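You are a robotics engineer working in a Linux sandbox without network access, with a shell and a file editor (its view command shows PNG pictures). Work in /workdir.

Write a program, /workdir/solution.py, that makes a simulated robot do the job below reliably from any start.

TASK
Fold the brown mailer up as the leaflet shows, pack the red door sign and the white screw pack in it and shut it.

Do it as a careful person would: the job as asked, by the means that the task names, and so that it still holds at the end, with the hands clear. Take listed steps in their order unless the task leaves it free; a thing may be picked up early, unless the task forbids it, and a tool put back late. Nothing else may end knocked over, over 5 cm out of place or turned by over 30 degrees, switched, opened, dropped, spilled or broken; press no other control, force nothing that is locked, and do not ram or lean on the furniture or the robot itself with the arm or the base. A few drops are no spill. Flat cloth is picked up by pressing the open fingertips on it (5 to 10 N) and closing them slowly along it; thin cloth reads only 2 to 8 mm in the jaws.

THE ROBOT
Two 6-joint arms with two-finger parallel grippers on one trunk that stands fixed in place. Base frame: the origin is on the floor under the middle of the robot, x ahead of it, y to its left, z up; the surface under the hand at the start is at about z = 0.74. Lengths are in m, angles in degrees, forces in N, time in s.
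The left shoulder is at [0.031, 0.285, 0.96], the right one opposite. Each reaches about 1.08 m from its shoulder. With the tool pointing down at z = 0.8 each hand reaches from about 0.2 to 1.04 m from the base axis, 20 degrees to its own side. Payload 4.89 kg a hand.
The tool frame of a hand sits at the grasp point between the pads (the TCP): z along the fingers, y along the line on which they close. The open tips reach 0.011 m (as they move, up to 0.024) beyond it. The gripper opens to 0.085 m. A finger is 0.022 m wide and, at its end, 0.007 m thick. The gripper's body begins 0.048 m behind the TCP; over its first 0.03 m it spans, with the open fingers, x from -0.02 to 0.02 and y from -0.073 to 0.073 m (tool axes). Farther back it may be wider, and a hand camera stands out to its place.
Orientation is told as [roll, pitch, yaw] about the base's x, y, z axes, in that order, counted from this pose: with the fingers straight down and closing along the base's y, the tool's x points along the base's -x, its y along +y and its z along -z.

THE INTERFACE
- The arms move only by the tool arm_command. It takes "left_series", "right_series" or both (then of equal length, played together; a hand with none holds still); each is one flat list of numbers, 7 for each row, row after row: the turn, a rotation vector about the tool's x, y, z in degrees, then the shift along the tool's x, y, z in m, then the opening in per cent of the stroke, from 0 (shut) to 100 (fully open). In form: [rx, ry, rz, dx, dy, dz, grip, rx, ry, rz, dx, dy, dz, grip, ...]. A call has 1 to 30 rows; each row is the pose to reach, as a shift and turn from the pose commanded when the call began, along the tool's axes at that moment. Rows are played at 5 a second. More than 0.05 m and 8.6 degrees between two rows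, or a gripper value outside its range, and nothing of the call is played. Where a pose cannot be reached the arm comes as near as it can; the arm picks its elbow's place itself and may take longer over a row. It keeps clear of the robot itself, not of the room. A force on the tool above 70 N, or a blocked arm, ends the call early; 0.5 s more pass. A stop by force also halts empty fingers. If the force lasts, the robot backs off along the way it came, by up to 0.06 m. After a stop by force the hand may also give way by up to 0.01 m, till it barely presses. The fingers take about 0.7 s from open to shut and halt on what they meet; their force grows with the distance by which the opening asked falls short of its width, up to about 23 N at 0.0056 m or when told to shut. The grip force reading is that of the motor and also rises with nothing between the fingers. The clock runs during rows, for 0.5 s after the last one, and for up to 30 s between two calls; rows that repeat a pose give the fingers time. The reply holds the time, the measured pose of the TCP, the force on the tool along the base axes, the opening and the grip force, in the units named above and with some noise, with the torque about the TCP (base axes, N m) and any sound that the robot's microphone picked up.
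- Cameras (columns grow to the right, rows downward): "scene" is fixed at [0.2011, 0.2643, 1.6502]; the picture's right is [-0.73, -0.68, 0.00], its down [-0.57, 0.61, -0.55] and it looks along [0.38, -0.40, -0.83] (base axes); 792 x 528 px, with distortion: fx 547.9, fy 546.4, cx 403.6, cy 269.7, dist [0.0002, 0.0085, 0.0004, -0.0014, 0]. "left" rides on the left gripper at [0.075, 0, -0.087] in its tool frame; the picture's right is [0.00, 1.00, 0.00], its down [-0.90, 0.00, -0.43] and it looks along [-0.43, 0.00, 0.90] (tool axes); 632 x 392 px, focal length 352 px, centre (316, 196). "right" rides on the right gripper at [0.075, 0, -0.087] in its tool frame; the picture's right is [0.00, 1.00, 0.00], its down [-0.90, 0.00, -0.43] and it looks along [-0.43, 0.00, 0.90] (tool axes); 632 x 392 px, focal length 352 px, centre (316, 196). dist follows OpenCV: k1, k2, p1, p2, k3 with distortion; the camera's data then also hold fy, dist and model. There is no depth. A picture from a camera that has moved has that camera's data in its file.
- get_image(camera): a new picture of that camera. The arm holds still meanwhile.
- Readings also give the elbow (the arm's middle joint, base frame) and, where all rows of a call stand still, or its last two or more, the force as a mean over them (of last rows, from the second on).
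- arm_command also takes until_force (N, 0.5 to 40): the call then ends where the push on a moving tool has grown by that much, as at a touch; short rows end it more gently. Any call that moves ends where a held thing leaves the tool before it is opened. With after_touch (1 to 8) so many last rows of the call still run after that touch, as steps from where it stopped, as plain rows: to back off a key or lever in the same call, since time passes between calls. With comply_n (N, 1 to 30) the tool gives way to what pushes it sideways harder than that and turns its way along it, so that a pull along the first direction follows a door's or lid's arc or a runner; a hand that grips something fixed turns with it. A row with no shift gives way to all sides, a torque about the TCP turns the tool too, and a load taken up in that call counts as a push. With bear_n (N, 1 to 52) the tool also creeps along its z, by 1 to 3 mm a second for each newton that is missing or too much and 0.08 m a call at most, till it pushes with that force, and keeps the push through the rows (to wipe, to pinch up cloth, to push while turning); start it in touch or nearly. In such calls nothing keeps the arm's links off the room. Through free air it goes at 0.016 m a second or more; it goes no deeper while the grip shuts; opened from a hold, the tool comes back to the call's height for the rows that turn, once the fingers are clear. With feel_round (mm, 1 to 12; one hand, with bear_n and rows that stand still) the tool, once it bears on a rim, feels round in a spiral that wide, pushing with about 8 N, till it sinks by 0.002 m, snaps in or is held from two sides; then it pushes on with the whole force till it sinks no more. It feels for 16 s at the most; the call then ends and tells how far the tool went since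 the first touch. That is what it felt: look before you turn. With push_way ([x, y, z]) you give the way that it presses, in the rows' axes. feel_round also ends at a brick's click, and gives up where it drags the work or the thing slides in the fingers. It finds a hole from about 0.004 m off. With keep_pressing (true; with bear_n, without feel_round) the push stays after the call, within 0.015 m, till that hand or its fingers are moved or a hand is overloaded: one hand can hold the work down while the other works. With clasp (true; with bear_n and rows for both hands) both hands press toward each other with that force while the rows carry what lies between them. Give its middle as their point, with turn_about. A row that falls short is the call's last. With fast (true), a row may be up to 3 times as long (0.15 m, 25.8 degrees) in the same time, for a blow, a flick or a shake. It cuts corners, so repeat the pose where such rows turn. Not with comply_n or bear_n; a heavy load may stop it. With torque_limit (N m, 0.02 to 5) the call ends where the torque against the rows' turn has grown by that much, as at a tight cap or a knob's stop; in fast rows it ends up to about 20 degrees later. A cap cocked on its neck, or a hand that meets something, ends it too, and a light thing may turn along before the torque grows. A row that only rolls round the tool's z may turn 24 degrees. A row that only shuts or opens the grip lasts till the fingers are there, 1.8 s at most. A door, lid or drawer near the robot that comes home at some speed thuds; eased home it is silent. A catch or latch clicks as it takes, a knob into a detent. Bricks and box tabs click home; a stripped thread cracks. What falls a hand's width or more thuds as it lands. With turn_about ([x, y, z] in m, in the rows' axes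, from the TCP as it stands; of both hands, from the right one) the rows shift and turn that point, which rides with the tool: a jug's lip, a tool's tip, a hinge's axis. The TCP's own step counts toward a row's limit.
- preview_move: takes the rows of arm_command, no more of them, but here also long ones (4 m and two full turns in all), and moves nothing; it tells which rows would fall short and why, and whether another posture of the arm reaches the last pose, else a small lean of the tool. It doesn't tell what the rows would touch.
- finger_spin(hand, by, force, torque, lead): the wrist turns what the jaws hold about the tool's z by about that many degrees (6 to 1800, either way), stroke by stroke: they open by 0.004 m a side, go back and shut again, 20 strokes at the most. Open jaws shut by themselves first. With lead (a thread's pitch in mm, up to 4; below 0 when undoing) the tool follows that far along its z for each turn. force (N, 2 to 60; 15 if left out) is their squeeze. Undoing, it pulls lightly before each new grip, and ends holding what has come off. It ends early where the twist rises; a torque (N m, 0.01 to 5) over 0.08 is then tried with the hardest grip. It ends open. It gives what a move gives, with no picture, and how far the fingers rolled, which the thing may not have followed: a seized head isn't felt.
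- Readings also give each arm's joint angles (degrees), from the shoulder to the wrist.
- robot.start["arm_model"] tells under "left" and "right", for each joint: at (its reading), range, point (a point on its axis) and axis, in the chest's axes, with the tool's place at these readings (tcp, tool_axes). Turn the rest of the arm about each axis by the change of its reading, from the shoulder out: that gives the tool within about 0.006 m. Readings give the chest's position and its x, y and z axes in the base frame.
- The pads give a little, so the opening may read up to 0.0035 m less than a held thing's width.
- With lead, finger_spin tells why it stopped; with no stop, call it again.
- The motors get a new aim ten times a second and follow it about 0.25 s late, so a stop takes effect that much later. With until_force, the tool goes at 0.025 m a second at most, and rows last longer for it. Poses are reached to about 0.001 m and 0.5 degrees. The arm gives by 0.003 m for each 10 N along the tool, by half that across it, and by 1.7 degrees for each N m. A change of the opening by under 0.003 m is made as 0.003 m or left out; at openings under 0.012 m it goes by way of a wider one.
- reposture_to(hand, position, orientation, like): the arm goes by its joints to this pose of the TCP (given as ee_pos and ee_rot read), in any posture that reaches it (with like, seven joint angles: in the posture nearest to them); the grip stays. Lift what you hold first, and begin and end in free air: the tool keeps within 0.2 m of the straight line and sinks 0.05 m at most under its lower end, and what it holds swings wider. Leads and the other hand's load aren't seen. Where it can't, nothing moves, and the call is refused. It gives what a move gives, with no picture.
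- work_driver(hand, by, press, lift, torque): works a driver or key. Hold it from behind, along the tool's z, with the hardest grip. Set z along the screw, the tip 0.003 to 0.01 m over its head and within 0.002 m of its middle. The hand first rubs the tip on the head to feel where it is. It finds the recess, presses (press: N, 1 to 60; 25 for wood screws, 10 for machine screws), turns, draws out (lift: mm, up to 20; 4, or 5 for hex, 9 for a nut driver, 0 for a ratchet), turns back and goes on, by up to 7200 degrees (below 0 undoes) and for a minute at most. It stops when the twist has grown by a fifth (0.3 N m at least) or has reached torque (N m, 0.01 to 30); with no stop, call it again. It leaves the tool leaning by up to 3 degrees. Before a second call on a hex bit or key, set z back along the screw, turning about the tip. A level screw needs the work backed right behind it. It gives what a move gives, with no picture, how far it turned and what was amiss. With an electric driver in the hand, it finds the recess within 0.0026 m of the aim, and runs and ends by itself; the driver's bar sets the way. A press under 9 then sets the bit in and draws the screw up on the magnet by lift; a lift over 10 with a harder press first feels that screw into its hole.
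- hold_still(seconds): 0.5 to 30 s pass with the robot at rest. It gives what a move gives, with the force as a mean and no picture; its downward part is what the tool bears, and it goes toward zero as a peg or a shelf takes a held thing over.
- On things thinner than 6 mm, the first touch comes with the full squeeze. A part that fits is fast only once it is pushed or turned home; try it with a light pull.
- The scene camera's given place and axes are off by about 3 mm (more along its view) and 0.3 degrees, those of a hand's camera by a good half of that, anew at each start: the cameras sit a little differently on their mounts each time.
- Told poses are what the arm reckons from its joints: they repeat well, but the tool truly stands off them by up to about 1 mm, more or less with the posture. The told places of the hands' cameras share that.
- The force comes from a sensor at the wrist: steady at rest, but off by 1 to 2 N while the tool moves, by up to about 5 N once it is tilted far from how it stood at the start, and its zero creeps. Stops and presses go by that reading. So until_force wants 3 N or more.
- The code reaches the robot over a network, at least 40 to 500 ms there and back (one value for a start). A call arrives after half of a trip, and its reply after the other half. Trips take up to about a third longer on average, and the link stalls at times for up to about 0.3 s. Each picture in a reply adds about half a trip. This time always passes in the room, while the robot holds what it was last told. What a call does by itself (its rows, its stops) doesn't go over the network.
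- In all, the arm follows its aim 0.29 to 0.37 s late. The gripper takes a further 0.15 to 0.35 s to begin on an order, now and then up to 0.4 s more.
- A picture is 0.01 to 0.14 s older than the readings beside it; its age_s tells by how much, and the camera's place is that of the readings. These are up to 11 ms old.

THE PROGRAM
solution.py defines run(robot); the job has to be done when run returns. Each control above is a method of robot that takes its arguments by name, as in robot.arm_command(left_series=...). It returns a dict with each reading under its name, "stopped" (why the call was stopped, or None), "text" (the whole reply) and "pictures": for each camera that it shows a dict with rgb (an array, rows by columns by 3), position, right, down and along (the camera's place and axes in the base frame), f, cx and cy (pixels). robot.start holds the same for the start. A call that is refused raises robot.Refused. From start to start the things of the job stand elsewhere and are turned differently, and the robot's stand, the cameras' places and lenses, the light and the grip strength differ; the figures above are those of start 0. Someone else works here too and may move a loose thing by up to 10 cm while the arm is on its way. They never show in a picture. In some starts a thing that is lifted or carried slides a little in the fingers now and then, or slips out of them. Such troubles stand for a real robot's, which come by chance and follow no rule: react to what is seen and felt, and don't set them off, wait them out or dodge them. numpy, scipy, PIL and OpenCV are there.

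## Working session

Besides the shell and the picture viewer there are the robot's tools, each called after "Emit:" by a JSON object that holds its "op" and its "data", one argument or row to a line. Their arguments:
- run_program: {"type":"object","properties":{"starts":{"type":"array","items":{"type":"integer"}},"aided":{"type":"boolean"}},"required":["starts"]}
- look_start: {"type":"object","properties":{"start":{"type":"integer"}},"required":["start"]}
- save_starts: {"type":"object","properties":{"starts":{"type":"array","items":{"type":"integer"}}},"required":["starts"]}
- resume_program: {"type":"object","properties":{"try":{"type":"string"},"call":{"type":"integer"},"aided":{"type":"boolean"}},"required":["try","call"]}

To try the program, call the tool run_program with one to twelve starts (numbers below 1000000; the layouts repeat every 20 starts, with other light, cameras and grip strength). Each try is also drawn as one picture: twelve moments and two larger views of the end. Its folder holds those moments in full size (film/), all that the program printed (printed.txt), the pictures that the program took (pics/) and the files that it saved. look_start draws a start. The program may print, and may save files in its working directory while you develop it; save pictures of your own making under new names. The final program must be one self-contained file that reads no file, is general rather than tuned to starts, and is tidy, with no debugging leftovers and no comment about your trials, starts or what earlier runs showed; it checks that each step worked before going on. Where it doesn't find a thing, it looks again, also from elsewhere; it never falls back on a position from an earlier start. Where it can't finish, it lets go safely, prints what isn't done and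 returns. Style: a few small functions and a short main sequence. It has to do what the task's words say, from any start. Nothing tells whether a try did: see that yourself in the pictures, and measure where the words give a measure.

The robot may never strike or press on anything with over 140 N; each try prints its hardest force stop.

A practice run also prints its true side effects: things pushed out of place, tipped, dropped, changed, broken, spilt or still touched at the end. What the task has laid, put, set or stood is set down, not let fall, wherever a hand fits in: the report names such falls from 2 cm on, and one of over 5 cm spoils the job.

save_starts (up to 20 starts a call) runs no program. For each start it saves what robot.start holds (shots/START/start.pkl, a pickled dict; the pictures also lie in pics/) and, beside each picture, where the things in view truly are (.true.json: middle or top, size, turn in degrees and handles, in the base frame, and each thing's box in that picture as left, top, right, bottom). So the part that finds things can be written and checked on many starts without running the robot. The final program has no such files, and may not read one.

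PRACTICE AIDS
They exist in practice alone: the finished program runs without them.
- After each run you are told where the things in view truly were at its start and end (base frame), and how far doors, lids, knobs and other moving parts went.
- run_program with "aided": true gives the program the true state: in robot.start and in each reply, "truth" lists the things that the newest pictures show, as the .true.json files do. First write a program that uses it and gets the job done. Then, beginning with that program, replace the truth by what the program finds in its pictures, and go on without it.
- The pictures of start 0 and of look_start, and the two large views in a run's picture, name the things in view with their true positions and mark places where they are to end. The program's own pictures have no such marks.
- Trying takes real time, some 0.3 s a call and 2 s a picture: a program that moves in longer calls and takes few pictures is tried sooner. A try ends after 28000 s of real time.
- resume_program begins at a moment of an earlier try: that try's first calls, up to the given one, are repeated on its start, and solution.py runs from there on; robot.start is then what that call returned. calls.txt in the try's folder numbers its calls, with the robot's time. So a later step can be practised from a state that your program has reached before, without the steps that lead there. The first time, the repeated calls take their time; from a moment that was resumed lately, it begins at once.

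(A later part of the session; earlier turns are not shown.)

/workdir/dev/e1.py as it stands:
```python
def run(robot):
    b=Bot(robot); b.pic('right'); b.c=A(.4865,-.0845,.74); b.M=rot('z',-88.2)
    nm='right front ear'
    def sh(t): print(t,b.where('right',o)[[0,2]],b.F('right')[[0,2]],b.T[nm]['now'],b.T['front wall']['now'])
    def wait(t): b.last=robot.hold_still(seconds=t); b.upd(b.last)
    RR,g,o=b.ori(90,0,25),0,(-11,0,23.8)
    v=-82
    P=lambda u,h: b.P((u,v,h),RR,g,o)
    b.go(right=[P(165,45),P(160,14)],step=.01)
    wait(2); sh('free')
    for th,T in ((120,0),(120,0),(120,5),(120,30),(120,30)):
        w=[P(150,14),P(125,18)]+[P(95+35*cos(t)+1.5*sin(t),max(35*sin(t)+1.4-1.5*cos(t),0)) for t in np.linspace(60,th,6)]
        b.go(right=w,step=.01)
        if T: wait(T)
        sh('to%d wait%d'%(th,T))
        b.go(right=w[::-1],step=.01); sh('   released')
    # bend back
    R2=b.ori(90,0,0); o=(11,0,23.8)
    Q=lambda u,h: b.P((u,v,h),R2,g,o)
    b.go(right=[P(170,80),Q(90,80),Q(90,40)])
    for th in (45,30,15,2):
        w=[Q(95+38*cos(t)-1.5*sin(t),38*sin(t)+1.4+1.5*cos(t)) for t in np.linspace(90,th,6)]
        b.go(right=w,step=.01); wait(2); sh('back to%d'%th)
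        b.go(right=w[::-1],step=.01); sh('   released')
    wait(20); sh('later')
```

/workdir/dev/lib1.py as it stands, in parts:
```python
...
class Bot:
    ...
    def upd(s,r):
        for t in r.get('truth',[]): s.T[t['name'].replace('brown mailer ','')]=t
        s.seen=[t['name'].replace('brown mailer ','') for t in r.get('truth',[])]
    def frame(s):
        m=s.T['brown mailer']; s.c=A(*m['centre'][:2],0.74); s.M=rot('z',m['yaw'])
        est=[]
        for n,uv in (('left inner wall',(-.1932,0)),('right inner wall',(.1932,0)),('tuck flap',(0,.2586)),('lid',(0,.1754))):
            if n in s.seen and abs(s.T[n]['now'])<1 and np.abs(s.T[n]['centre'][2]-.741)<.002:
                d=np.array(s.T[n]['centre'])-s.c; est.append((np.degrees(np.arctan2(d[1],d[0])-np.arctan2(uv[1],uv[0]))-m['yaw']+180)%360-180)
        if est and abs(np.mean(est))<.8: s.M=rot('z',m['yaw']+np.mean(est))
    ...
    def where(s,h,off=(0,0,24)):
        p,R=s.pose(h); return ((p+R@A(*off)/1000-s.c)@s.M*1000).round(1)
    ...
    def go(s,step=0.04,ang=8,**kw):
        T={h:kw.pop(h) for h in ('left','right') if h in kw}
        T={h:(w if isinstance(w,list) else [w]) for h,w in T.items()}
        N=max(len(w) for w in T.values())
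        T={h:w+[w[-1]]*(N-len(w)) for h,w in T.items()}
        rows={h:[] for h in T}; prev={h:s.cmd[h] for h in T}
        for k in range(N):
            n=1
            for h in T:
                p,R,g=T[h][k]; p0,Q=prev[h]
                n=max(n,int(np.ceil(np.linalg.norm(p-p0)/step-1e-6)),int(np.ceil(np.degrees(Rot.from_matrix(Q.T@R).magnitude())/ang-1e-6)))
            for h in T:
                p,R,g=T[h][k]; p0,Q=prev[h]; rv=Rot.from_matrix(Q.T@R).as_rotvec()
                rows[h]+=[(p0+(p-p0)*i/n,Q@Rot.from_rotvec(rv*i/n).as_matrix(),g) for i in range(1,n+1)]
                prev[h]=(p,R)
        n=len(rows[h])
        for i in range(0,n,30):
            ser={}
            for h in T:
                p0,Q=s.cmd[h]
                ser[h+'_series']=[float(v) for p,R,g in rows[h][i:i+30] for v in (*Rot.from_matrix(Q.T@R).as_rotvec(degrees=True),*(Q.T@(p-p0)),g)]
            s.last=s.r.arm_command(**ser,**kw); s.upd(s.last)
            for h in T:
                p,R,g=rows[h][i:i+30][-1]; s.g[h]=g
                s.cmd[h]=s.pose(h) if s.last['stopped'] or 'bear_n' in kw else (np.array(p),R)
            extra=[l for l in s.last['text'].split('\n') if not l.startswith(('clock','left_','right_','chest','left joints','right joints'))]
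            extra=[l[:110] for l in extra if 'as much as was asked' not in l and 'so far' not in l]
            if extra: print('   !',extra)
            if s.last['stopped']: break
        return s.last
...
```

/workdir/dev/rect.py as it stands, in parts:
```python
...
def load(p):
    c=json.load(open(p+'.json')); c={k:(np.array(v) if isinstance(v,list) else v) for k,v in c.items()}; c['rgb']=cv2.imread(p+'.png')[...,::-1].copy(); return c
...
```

View /workdir/pics/a.png

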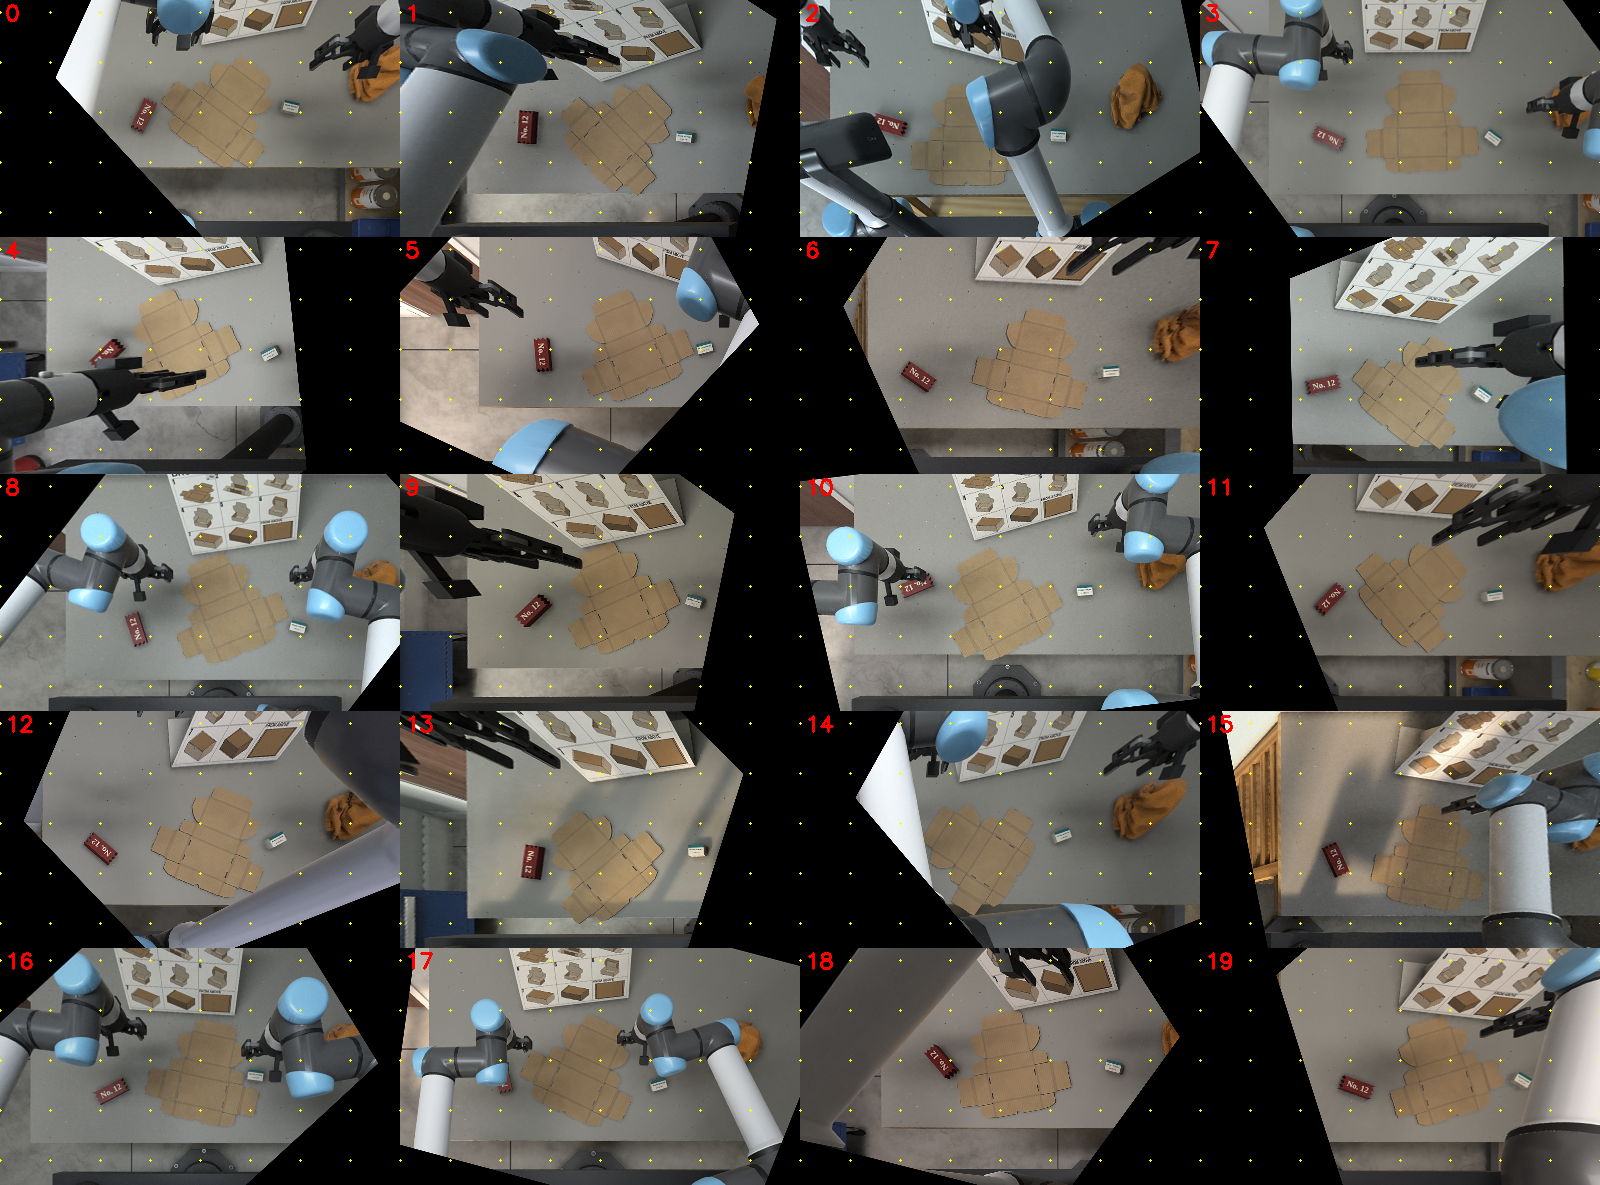

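```bash
cd /workdir; cat > dev/a_core.py <<'EOF'
"""Fold a roll-end mailer, pack a door sign and a screw pack in it and shut it.

Lengths are in mm and angles in degrees. The mailer's frame has its origin on the table under the
middle of the mailer's floor: u runs to the right, v toward the lid, h up. Azimuths count from +u.
A `side` is +1 for the right hand and -1 for the left; moves are written for the right and mirrored.
"""
import cv2
import numpy as np
from scipy import ndimage, optimize
from scipy.spatial.transform import Rotation

HAND = {1: "right", -1: "left"}
CARD = 2.7                # thickness of the card
MID = CARD / 2            # height of the creases' axes over the table


class Failed(Exception):
    """A step did not work and cannot be made good."""


def vec(*a):
    return np.array(a, float)


def sin(deg):
    return np.sin(np.radians(deg))


def cos(deg):
    return np.cos(np.radians(deg))


def turn(axis, deg):
    return Rotation.from_rotvec(np.asarray(axis, float) * deg, degrees=True).as_matrix()


def yawed(deg):
    return turn((0, 0, 1), deg)


def heading(az):
    return vec(cos(az), sin(az), 0)


# ---------------------------------------------------------------- moving the hands

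def tip_reach(gap):
    """How far the fingertips stand beyond the TCP at this opening."""
    return 23.8 - 0.95 * (56.9 - np.sqrt(57.15 ** 2 - (gap / 2 - 5) ** 2))


def attitude(cam=-90, lean=0, toward=0):
    """Tool axes with the camera at azimuth `cam` and the wrist leaning toward azimuth `toward`."""
    upright = np.c_[heading(cam), heading(cam - 90), (0, 0, -1)]
    return turn(heading(toward + 90), lean) @ upright


class Frame:
    """A place and turn on the table."""

    def __init__(self, x, y, z, yaw):
        self.origin, self.yaw, self.axes = vec(x, y, z), yaw, yawed(yaw)

    def world(self, p):
        return np.asarray(p, float) @ self.axes.T + self.origin

    def local(self, p):
        return (p - self.origin) @ self.axes

    def pose(self, side, point, axes, gap=0, at=(0, 0)):
        """TCP pose that puts the spot `at` (tool x, y) of the fingertips' plane on `point`."""
        mirror = np.diag([side, 1, 1])
        tcp = np.asarray(point, float) - axes @ vec(*at, tip_reach(gap))
        return self.world(mirror @ tcp), self.axes @ mirror @ axes @ np.diag([1, side, 1]), gap


class Arms:
    """Plays waypoints (TCP, axes, opening) and keeps track of the commanded poses."""

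    def __init__(self, robot):
        self.robot, self.reading = robot, robot.start
        self.aim = {s: self.measured(s) for s in HAND}

    def measured(self, side):
        r, hand = self.reading, HAND[side]
        axes = Rotation.from_euler("xyz", r[hand + "_ee_rot"], degrees=True).as_matrix() @ np.diag([-1, 1, -1])
        return vec(*r[hand + "_ee_pos"]) * 1000, axes, float(np.clip(r[hand + "_width"] * 1000, 0, 85))

    def force(self, side):
        return vec(*self.reading[HAND[side] + "_force"])

    def rows(self, paths, step):
        """Cut the hands' waypoints into rows that are played together."""
        last, rows = {s: self.aim[s] for s in paths}, {s: [] for s in paths}
        for k in range(max(map(len, paths.values()))):
            goal = {s: path[min(k, len(path) - 1)] for s, path in paths.items()}
            spin = {s: Rotation.from_matrix(last[s][1].T @ goal[s][1]).as_rotvec(degrees=True) for s in paths}
            n = int(np.ceil(max(max(np.linalg.norm(goal[s][0] - last[s][0]) / step, np.linalg.norm(spin[s]) / 8, 0.5)
                                for s in paths)))
            for s in paths:
                (p, axes, gap), (p1, _, gap1) = last[s], goal[s]
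                rows[s] += [(p + (p1 - p) * t, axes @ turn(spin[s], t), gap + (gap1 - gap) * t)
                            for t in np.arange(1, n + 1) / n]
            last = goal
        return rows

    def move(self, paths, step=40, **options):
        """Move the hands {side: waypoints} by at most `step` a row; tells whether a touch ended the move."""
        rows = self.rows(paths, step)
        for first in range(0, len(rows[next(iter(rows))]), 30):
            series = {}
            for s in rows:
                p0, axes0, _ = self.aim[s]
                series[HAND[s] + "_series"] = [
                    float(x) for p, axes, gap in rows[s][first:first + 30]
                    for x in (*Rotation.from_matrix(axes0.T @ axes).as_rotvec(degrees=True),
                              *(axes0.T @ (p - p0) / 1000), np.clip(gap / 0.85, 0, 100))]
                self.aim[s] = rows[s][first:first + 30][-1]
            self.reading = self.robot.arm_command(**series, **options)
            DBG.reply(self, rows)  #DBG
            if self.reading["stopped"]:
                self.aim = {s: self.measured(s)[:2] + self.aim[s][2:] for s in HAND}
                if "until_force" in options:
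                    return True
                raise Failed("a move was stopped: %s" % self.reading["stopped"])
        return False

    def go(self, side, *waypoints, **options):
        return self.move({side: waypoints}, **options)

    def shifted(self, side, shift, gap=None):
        p, axes, old_gap = self.aim[side]
        return p + shift, axes, old_gap if gap is None else gap

    def wait(self, seconds):
        self.reading = self.robot.hold_still(seconds=seconds)
        DBG.reply(self, {})  #DBG
EOF
cat > dev/b_model.py <<'EOF'


# ---------------------------------------------------------------- the mailer's shape

def both_halves(outline):
    return outline + [(-u, v) for u, v in outline[::-1]]


def build_panels():
    """Panels of the blank, parents first: name -> (parent, point of its crease, azimuth it extends to, outline)."""
    ear = [(95, 62), (145, 62), (148.5, 66), (148.5, 99), (123, 113), (95, 115)]
    panels = {
        "floor": (None, (0, 0), 0, both_halves([(98.3, -59), (98.3, 59)])),
        "front": ("floor", (0, -59), -90, both_halves([(5, -107), (12, -117.6), (95, -117.6), (95, -59)])),
        "back": ("floor", (0, 59), 90, both_halves([(95, 59), (95, 118)])),
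        "lid": ("back", (0, 118), 90, both_halves([(87, 118), (87, 232.4)])),
        "tuck": ("lid", (0, 232.4), 90, both_halves([(82.5, 232.4), (82, 266), (76, 279), (64, 284.6)]))}
    for side, hand in HAND.items():
        for name, parent, u, outline in (
                ("front ear", "front", 95, [(u, -v) for u, v in ear]),
                ("back ear", "back", 95, ear),
                ("wing", "lid", 87, [(87, 120), (97, 122), (108, 128), (120, 140), (131, 157), (136.5, 168),
                                     (136.5, 208), (87, 226)]),
                ("outer", "floor", 98.3, [(98.3, -59.5), (157.4, -59.5), (157.4, 59.5), (98.3, 59.5)]),
                ("top", hand + " outer", 157.4, [(157.4, -57), (164.1, -57), (164.1, 57), (157.4, 57)]),
                ("inner", hand + " top", 164.1, [(164.1, -56.5), (220, -53.5), (220, 53.5), (164.1, 56.5)])):
            panels[hand + " " + name] = (parent, (side * u, 0), 90 - 90 * side, [(side * a, b) for a, b in outline])
    return panels


PANELS = build_panels()


def placed_panels(folds):
    """Turn and shift of each panel in the mailer's frame, for these fold angles."""
    placed = {None: (np.eye(3), np.zeros(3))}
    for name, (parent, crease, az, _) in PANELS.items():
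        axes, shift = placed[parent]
        fold, pivot = turn(heading(az - 90), folds.get(name, 0)), vec(*crease, MID)
        placed[name] = axes @ fold, shift + axes @ (pivot - fold @ pivot)
    del placed[None]
    return placed
EOF
cat > dev/z_dbg.py <<'EOF'


class Debug:
    """practice only"""
    T = {}; seen = []; job = None
    NAMES = {'front wall':'front','back wall':'back','tuck flap':'tuck','lid':'lid'}
    def short(s,n):
        n=n.replace('brown mailer ','')
        return s.NAMES.get(n,n.replace(' lid wing',' wing').replace(' wall top',' top').replace(' wall',''))
    def upd(s,r):
        if 'truth' in r:
            for t in r['truth']: s.T[s.short(t['name'])]=t
            s.seen=[s.short(t['name']) for t in r['truth']]
    def reply(s,arms,rows):
        s.upd(arms.reading)
        ex=[l[:150] for l in arms.reading['text'].split('\n') if not l.startswith(('clock','left_','right_','chest','left joints','right joints')) and 'as much as was asked' not in l and 'so far' not in l]
        if ex: print('   !',ex)
    def folds(s): return {n:s.T[n]['now'] for n in s.seen if 'now' in s.T[n]}
    def frame(s):
        m=s.T['brown mailer']; c=vec(*m['centre'])*1000; yaw=m['yaw']
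        ns=[n for n in s.seen if n in PANELS and PANELS[n][0]=='floor' and n in s.T]
        pl=placed_panels({n:t['now'] for n,t in s.T.items() if 'now' in t})
        CEN={'front':(0,-59),'back':(0,59),'lid':(0,118),'tuck':(0,232.4)}
        for sd,h in HAND.items(): CEN.update({h+' outer':(sd*98.3,0),h+' top':(sd*157.4,0),h+' inner':(sd*164.1,0),h+' front ear':(sd*95,-89.2),h+' back ear':(sd*95,89.2)})
        P=[vec(0,0,0)];Q=[c]
        for n in s.seen:
            if n in CEN and (PANELS[n][0]=='floor' or PANELS[n][0] in s.seen) and abs(s.T[n]['pivot'][2]-.7415)<.002:
                P.append(pl[n][0]@vec(*CEN[n],MID)+pl[n][1]);Q.append(vec(*s.T[n]['pivot'])*1000)
        P=np.array(P)@[1,1j,0];Q=np.array(Q)@[1,1j,0]
        if len(P)>2:
            y=np.degrees(np.angle(((Q-Q.mean())*np.conj(P-P.mean())).sum())); yaw=float(np.clip(y,yaw-.5,yaw+.5))
        o=(Q-P*np.exp(1j*np.radians(yaw))).mean()
        return Frame(o.real,o.imag,740,yaw)
    def show(s,tag,job,hands=True):
        if 'brown mailer' not in s.T: return
        f=job.box; a=job.arms; o=[tag,'t%.0f'%a.reading['clock']]
        if hands:
            for sd in (-1,1):
                p,R,g=a.measured(sd); o.append('%s%s F%s g%.0f'%(HAND[sd][0].upper(),f.local(p+R[:,2]*tip_reach(g)).round().astype(int).tolist(),(a.force(sd)@f.axes).round(1).tolist(),g))
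        t=s.frame(); o.append('| d%s %.1f tilt%s'%(f.local(t.origin)[:2].round(1).tolist(),t.yaw-f.yaw,s.T['brown mailer']['tilt']))
        o.append(' '.join('%s=%.0f'%(''.join(w[0] for w in n.split()) if ' ' in n else n,v) for n,v in sorted(s.folds().items()) if abs(v)>1.4))
        print(*o)


DBG = Debug()
EOF
cat > dev/check.py <<'EOF'
"""offline clearance checks: hand vs card, hand vs hand, arm links"""
import sys,pickle,numpy as np
ns={}
exec(open('/workdir/dev/a_core.py').read()+open('/workdir/dev/b_model.py').read(),ns); globals().update(ns)
from scipy.spatial import cKDTree
np.set_printoptions(precision=1,suppress=True,linewidth=200)
def box(lo,hi,d=3):
    g=np.stack(np.meshgrid(*[np.linspace(a,b,max(2,int(abs(b-a)/d)+1)) for a,b in zip(lo,hi)],indexing='ij'),-1)
    m=np.ones(g.shape[:3],bool); m[1:-1,1:-1,1:-1]=0; return g[m]
def capsule(a,b,r,x,d=4):
    a,b=vec(*a),vec(*b); n=int(np.linalg.norm(b-a)/d)+2
    return np.array([(xx,*(a+(b-a)*t+r*vec(cos(k),sin(k)))) for t in np.linspace(0,1,n) for k in range(0,360,45) for xx in (-x,0,x)])
def hand_parts(gap):
    """tool coordinates"""
    z=tip_reach(gap); w=gap/2; P={}
    two=lambda p: np.r_[p,p*[1,-1,1]]
    P['pad']=two(np.r_[box((-11,w,z-38),(11,w+6.8,z-2.5),2.5),box((-11,w,z-2.5),(11,w+3.5,z),2.5)])
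    P['holder']=two(box((-7.5,w+6.8,z-40),(7.5,w+13,z-6)))
    t=gap/85; top=(59+9*t**.5,-66-26*t)
    P['link']=two(np.r_[capsule((w+8,z-45),(w+26,z-51),6,14),capsule((w+26,z-51),top,6,13.5),capsule((w+8,z-45),(14,-85),6,19.5),capsule(top,(30,-92),6,8)])
    P['body']=np.r_[box((-15,-22,-62),(15,22,-49),4),box((-15,-42,-100),(15,42,-70),5),[(37.5*cos(a),37.5*sin(a),zz) for a in range(0,360,12) for zz in range(-190,-95,6)]]
    P['wrist']=np.array([(42*cos(a),42*sin(a),zz) for a in range(0,360,12) for zz in range(-305,-190,8)])
    P['backbox']=box((-53,-18,-135),(-30,18,-86),4)
    P['camera']=np.r_[box((62,-14,-120),(98,14,-83),4),box((35,-6,-125),(62,6,-105),5)]
    return P
def poly_dist(p,poly):
    poly=np.array(poly,float); a=poly; b=np.roll(poly,-1,0); d=b-a
    t=np.clip(((p[:,None]-a)*d).sum(-1)/(d*d).sum(-1),0,1); dist=np.linalg.norm(p[:,None]-a-t[...,None]*d,axis=-1).min(1)
    cr=((a[:,1]>p[:,1:2])!=(b[:,1]>p[:,1:2]))&(p[:,:1]<a[:,0]+(p[:,1:2]-a[:,1])*d[:,0]/np.where(d[:,1]==0,1e-9,d[:,1]))
    return np.where(cr.sum(1)%2==1,0,dist)
F0=Frame(0,0,0,0)
def cloud(pose): return {k:v@pose[1].T+pose[0] for k,v in hand_parts(pose[2]).items()}
def clear(pose,folds,lim=10):
    out={}; C=cloud(pose)
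    for k,P in C.items():
        if P[:,2].min()<lim: out['table',k]=P[:,2].min()
    for n,(R,t) in placed_panels(folds).items():
        if abs(R[2,2])>.999 and abs(t[2])<.5: continue
        for k,P in C.items():
            q=(P-t)@R; m=np.abs(q[:,2]-MID)<lim+2
            if m.any():
                d=np.hypot(poly_dist(q[m,:2],PANELS[n][3]),np.maximum(np.abs(q[m,2]-MID)-MID,0)).min()
                if d<lim: out[n,k]=d
    return out
def report(tag,items,lim=8,skip=()):
    best={}
    for i,(pose,folds) in enumerate(items):
        for k,d in clear(pose,folds,lim).items():
            if k not in skip and (k not in best or d<best[k][0]): best[k]=(d,i)
    print(tag+':',', '.join('%s/%s %.0f@%d'%(*k,*v) for k,v in sorted(best.items(),key=lambda kv:kv[1][0])))
def hands(a,b):
    A=np.concatenate(list(cloud(a).values()));B=np.concatenate(list(cloud(b).values()))
    return cKDTree(A).query(B)[0].min()
ST=pickle.load(open('/workdir/shots/0/start.pkl','rb'))
def fk(side,q):
    m=ST['arm_model'][HAND[side]]; R=np.eye(3);t=np.zeros(3);pts=[];axs=[]
    for i in (0,1,3,4,5,6):
        p=vec(*m['point'][i])*1000+[0,0,960]; ax=vec(*m['axis'][i]); ax/=np.linalg.norm(ax)
        pts.append(R@p+t);axs.append(R@ax); Q=turn(ax,q[len(pts)-1]-m['at'][i]); t=t+R@(p-Q@p);R=R@Q
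    return R@(vec(*m['tcp'])*1000+[0,0,960])+t,R@np.array(m['tool_axes']).T,np.array(pts),np.array(axs)
def home(side): return np.array(ST['arm_model'][HAND[side]]['at'])[[0,1,3,4,5,6]]
def ik(side,pose,q):
    q=q.copy()
    for _ in range(200):
        p,R,pts,ax=fk(side,q); e=np.r_[(pose[0]-p)/300,Rotation.from_matrix(pose[1]@R.T).as_rotvec()]
        if np.abs(e).max()<1e-3: break
        J=np.r_[np.cross(ax,p-pts).T/300,ax.T]; d=np.linalg.solve(J.T@J+1e-4*np.eye(6),J.T@e); q+=np.degrees(d*min(1,.15/np.abs(d).max()))
    return q
def links(side,q):
    p,R,pts,ax=fk(side,q); seg=lambda a,b,r:[(*(a+(b-a)*t),r) for t in np.linspace(0,1,12)]
    w2=pts[4]; w3=p-R[:,2]*242
    return np.array(seg(pts[1],pts[2],58)+seg(pts[2],pts[3],45)+seg(pts[3],w2,43)+seg(w2+(w2-pts[3])*.0,w3,43)+seg(w2,w2+(w2-w3)*.25,43)+seg(w3-R[:,2]*25,p-R[:,2]*110,42))
def arms_clear(ql,qr):
    a,b=links(-1,ql),links(1,qr)
    return (np.linalg.norm(a[:,None,:3]-b[None,:,:3],axis=-1)-a[:,None,3]-b[None,:,3]).min()
EOF
cat > dev/t1.py <<'EOF'
from check import *
P=F0.pose
flat={'tuck':27,'front':27,'left top':14,'left inner':14,'right top':14,'right inner':14}
H=attitude(180,30,180)
def sweep(th):
    n=vec(0,-sin(th),cos(th)); e=vec(0,cos(th),sin(th)); c=vec(65,59,MID)+e*200
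    return P(1,c+[0,11,-np.interp(th,[70,110],[27,-3])],attitude(-90,50,0))
report('W sweep',[(sweep(t),{**flat,'back':t-3.5}) for t in range(10,161,10)])
report('H1',[(P(-1,(30,-20,CARD),attitude(0,30,0),50,(11,0)),{**flat,'back':t}) for t in range(10,100,10)])
report('H2',[(P(-1,(150,-32,CARD),attitude(0,30,0),30,(11,0)),{**flat,'back':t}) for t in range(50,165,10)])
for az,ln in ((-10,35),(-20,35),(-15,45)):
  report('Hfront',[(P(-1,(30,25,CARD+1),attitude(-90,ln,az),0),{**flat,'back':90,'front':t}) for t in range(30,170,10)])
for cam,az,ln,g in ((0,-20,30,0),(0,-30,30,0),(-20,-20,30,0),(-30,-30,30,20)):
  report('Hfront2',[(P(-1,(30,20,CARD),attitude(cam,ln,az),g,(11,0)),{**flat,'back':90,'front':t}) for t in range(30,170,10)])
EOF
cd dev; python3 t1.py
```

```text
W sweep: tuck/pad 0@6, tuck/holder 0@0, lid/pad 0@6, lid/holder 2@6, table/holder 3@0, table/pad 5@0, tuck/link 7@5
H1: table/pad 3@0, lid/link 6@8, front/holder 6@0, left wing/link 7@8, front/pad 7@0
H2: table/pad 3@0, left front ear/holder 6@0, left top/pad 6@0, left wing/pad 8@11
Hfront: left wing/backbox 0@0, lid/backbox 0@0, table/holder 1@0, table/pad 1@0, left wing/body 8@0
Hfront: table/pad -0@0, table/holder 0@0, left wing/backbox 1@0, lid/backbox 3@0, front/link 5@13
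Hfront: table/holder -2@0, table/pad -1@0, left wing/backbox 0@0, left front ear/camera 0@5, front/link 3@13, front/camera 6@5
Hfront2: lid/link 0@0, front/link 0@7, table/pad 2@0, back/link 6@0, front/holder 7@13, table/holder 7@0, left wing/link 7@0
Hfront2: lid/link 0@0, front/link 0@6, table/pad 2@0, front/holder 5@13, table/holder 6@0
Hfront2: lid/link 0@0, left wing/link 0@0, front/link 0@10, table/pad 3@0, back/link 4@0, lid/body 7@0
Hfront2: lid/link 0@0, left wing/link 0@0, front/link 0@8, front/holder 1@13, back/link 2@0, left front ear/camera 3@6, table/pad 3@0, front/pad 4@13
```

```bash
cd /workdir; ls; ls dev runs; cat dev/a_core.py
```

```text
dev
pics
runs
shots
solution.py
start0
dev:
a_core.py
b_model.py
check.py
e1.py
lib0.py
lib1.py
rect.py
t1.py
z_dbg.py

runs:
002_start3
003_start3
004_start3
005_start3
006_start3
007_start3
008_start3
009_start3
010_start3
011_start3
012_start3
"""Fold a roll-end mailer, pack a door sign and a screw pack in it and shut it.

Lengths are in mm and angles in degrees. The mailer's frame has its origin on the table under the
middle of the mailer's floor: u runs to the right, v toward the lid, h up. Azimuths count from +u.
A `side` is +1 for the right hand and -1 for the left; moves are written for the right and mirrored.
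"""
import cv2
import numpy as np
from scipy import ndimage, optimize
from scipy.spatial.transform import Rotation

HAND = {1: "right", -1: "left"}
CARD = 2.7                # thickness of the card
MID = CARD / 2            # height of the creases' axes over the table


class Failed(Exception):
    """A step did not work and cannot be made good."""


def vec(*a):
    return np.array(a, float)


def sin(deg):
    return np.sin(np.radians(deg))


def cos(deg):
    return np.cos(np.radians(deg))


def turn(axis, deg):
    return Rotation.from_rotvec(np.asarray(axis, float) * deg, degrees=True).as_matrix()


def yawed(deg):
    return turn((0, 0, 1), deg)


def heading(az):
    return vec(cos(az), sin(az), 0)


# ---------------------------------------------------------------- moving the hands

def tip_reach(gap):
    """How far the fingertips stand beyond the TCP at this opening."""
    return 23.8 - 0.95 * (56.9 - np.sqrt(57.15 ** 2 - (gap / 2 - 5) ** 2))


def attitude(cam=-90, lean=0, toward=0):
    """Tool axes with the camera at azimuth `cam` and the wrist leaning toward azimuth `toward`."""
    upright = np.c_[heading(cam), heading(cam - 90), (0, 0, -1)]
    return turn(heading(toward + 90), lean) @ upright


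class Frame:
    """A place and turn on the table."""

    def __init__(self, x, y, z, yaw):
        self.origin, self.yaw, self.axes = vec(x, y, z), yaw, yawed(yaw)

    def world(self, p):
        return np.asarray(p, float) @ self.axes.T + self.origin

    def local(self, p):
        return (p - self.origin) @ self.axes

    def pose(self, side, point, axes, gap=0, at=(0, 0)):
        """TCP pose that puts the spot `at` (tool x, y) of the fingertips' plane on `point`."""
        mirror = np.diag([side, 1, 1])
        tcp = np.asarray(point, float) - axes @ vec(*at, tip_reach(gap))
        return self.world(mirror @ tcp), self.axes @ mirror @ axes @ np.diag([1, side, 1]), gap


class Arms:
    """Plays waypoints (TCP, axes, opening) and keeps track of the commanded poses."""

    def __init__(self, robot):
        self.robot, self.reading = robot, robot.start
        self.aim = {s: self.measured(s) for s in HAND}

    def measured(self, side):
        r, hand = self.reading, HAND[side]
        axes = Rotation.from_euler("xyz", r[hand + "_ee_rot"], degrees=True).as_matrix() @ np.diag([-1, 1, -1])
        return vec(*r[hand + "_ee_pos"]) * 1000, axes, float(np.clip(r[hand + "_width"] * 1000, 0, 85))

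    def force(self, side):
        return vec(*self.reading[HAND[side] + "_force"])

    def rows(self, paths, step):
        """Cut the hands' waypoints into rows that are played together."""
        last, rows = {s: self.aim[s] for s in paths}, {s: [] for s in paths}
        for k in range(max(map(len, paths.values()))):
            goal = {s: path[min(k, len(path) - 1)] for s, path in paths.items()}
            spin = {s: Rotation.from_matrix(last[s][1].T @ goal[s][1]).as_rotvec(degrees=True) for s in paths}
            n = int(np.ceil(max(max(np.linalg.norm(goal[s][0] - last[s][0]) / step, np.linalg.norm(spin[s]) / 8, 0.5)
                                for s in paths)))
            for s in paths:
                (p, axes, gap), (p1, _, gap1) = last[s], goal[s]
                rows[s] += [(p + (p1 - p) * t, axes @ turn(spin[s], t), gap + (gap1 - gap) * t)
                            for t in np.arange(1, n + 1) / n]
            last = goal
        return rows

    def move(self, paths, step=40, **options):
        """Move the hands {side: waypoints} by at most `step` a row; tells whether a touch ended the move."""
        rows = self.rows(paths, step)
        for first in range(0, len(rows[next(iter(rows))]), 30):
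            series = {}
            for s in rows:
                p0, axes0, _ = self.aim[s]
                series[HAND[s] + "_series"] = [
                    float(x) for p, axes, gap in rows[s][first:first + 30]
                    for x in (*Rotation.from_matrix(axes0.T @ axes).as_rotvec(degrees=True),
                              *(axes0.T @ (p - p0) / 1000), np.clip(gap / 0.85, 0, 100))]
                self.aim[s] = rows[s][first:first + 30][-1]
            self.reading = self.robot.arm_command(**series, **options)
            DBG.reply(self, rows)  #DBG
            if self.reading["stopped"]:
                self.aim = {s: self.measured(s)[:2] + self.aim[s][2:] for s in HAND}
                if "until_force" in options:
                    return True
                raise Failed("a move was stopped: %s" % self.reading["stopped"])
        return False

    def go(self, side, *waypoints, **options):
        return self.move({side: waypoints}, **options)

    def shifted(self, side, shift, gap=None):
        p, axes, old_gap = self.aim[side]
        return p + shift, axes, old_gap if gap is None else gap

    def wait(self, seconds):
        self.reading = self.robot.hold_still(seconds=seconds)
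        DBG.reply(self, {})  #DBG
```

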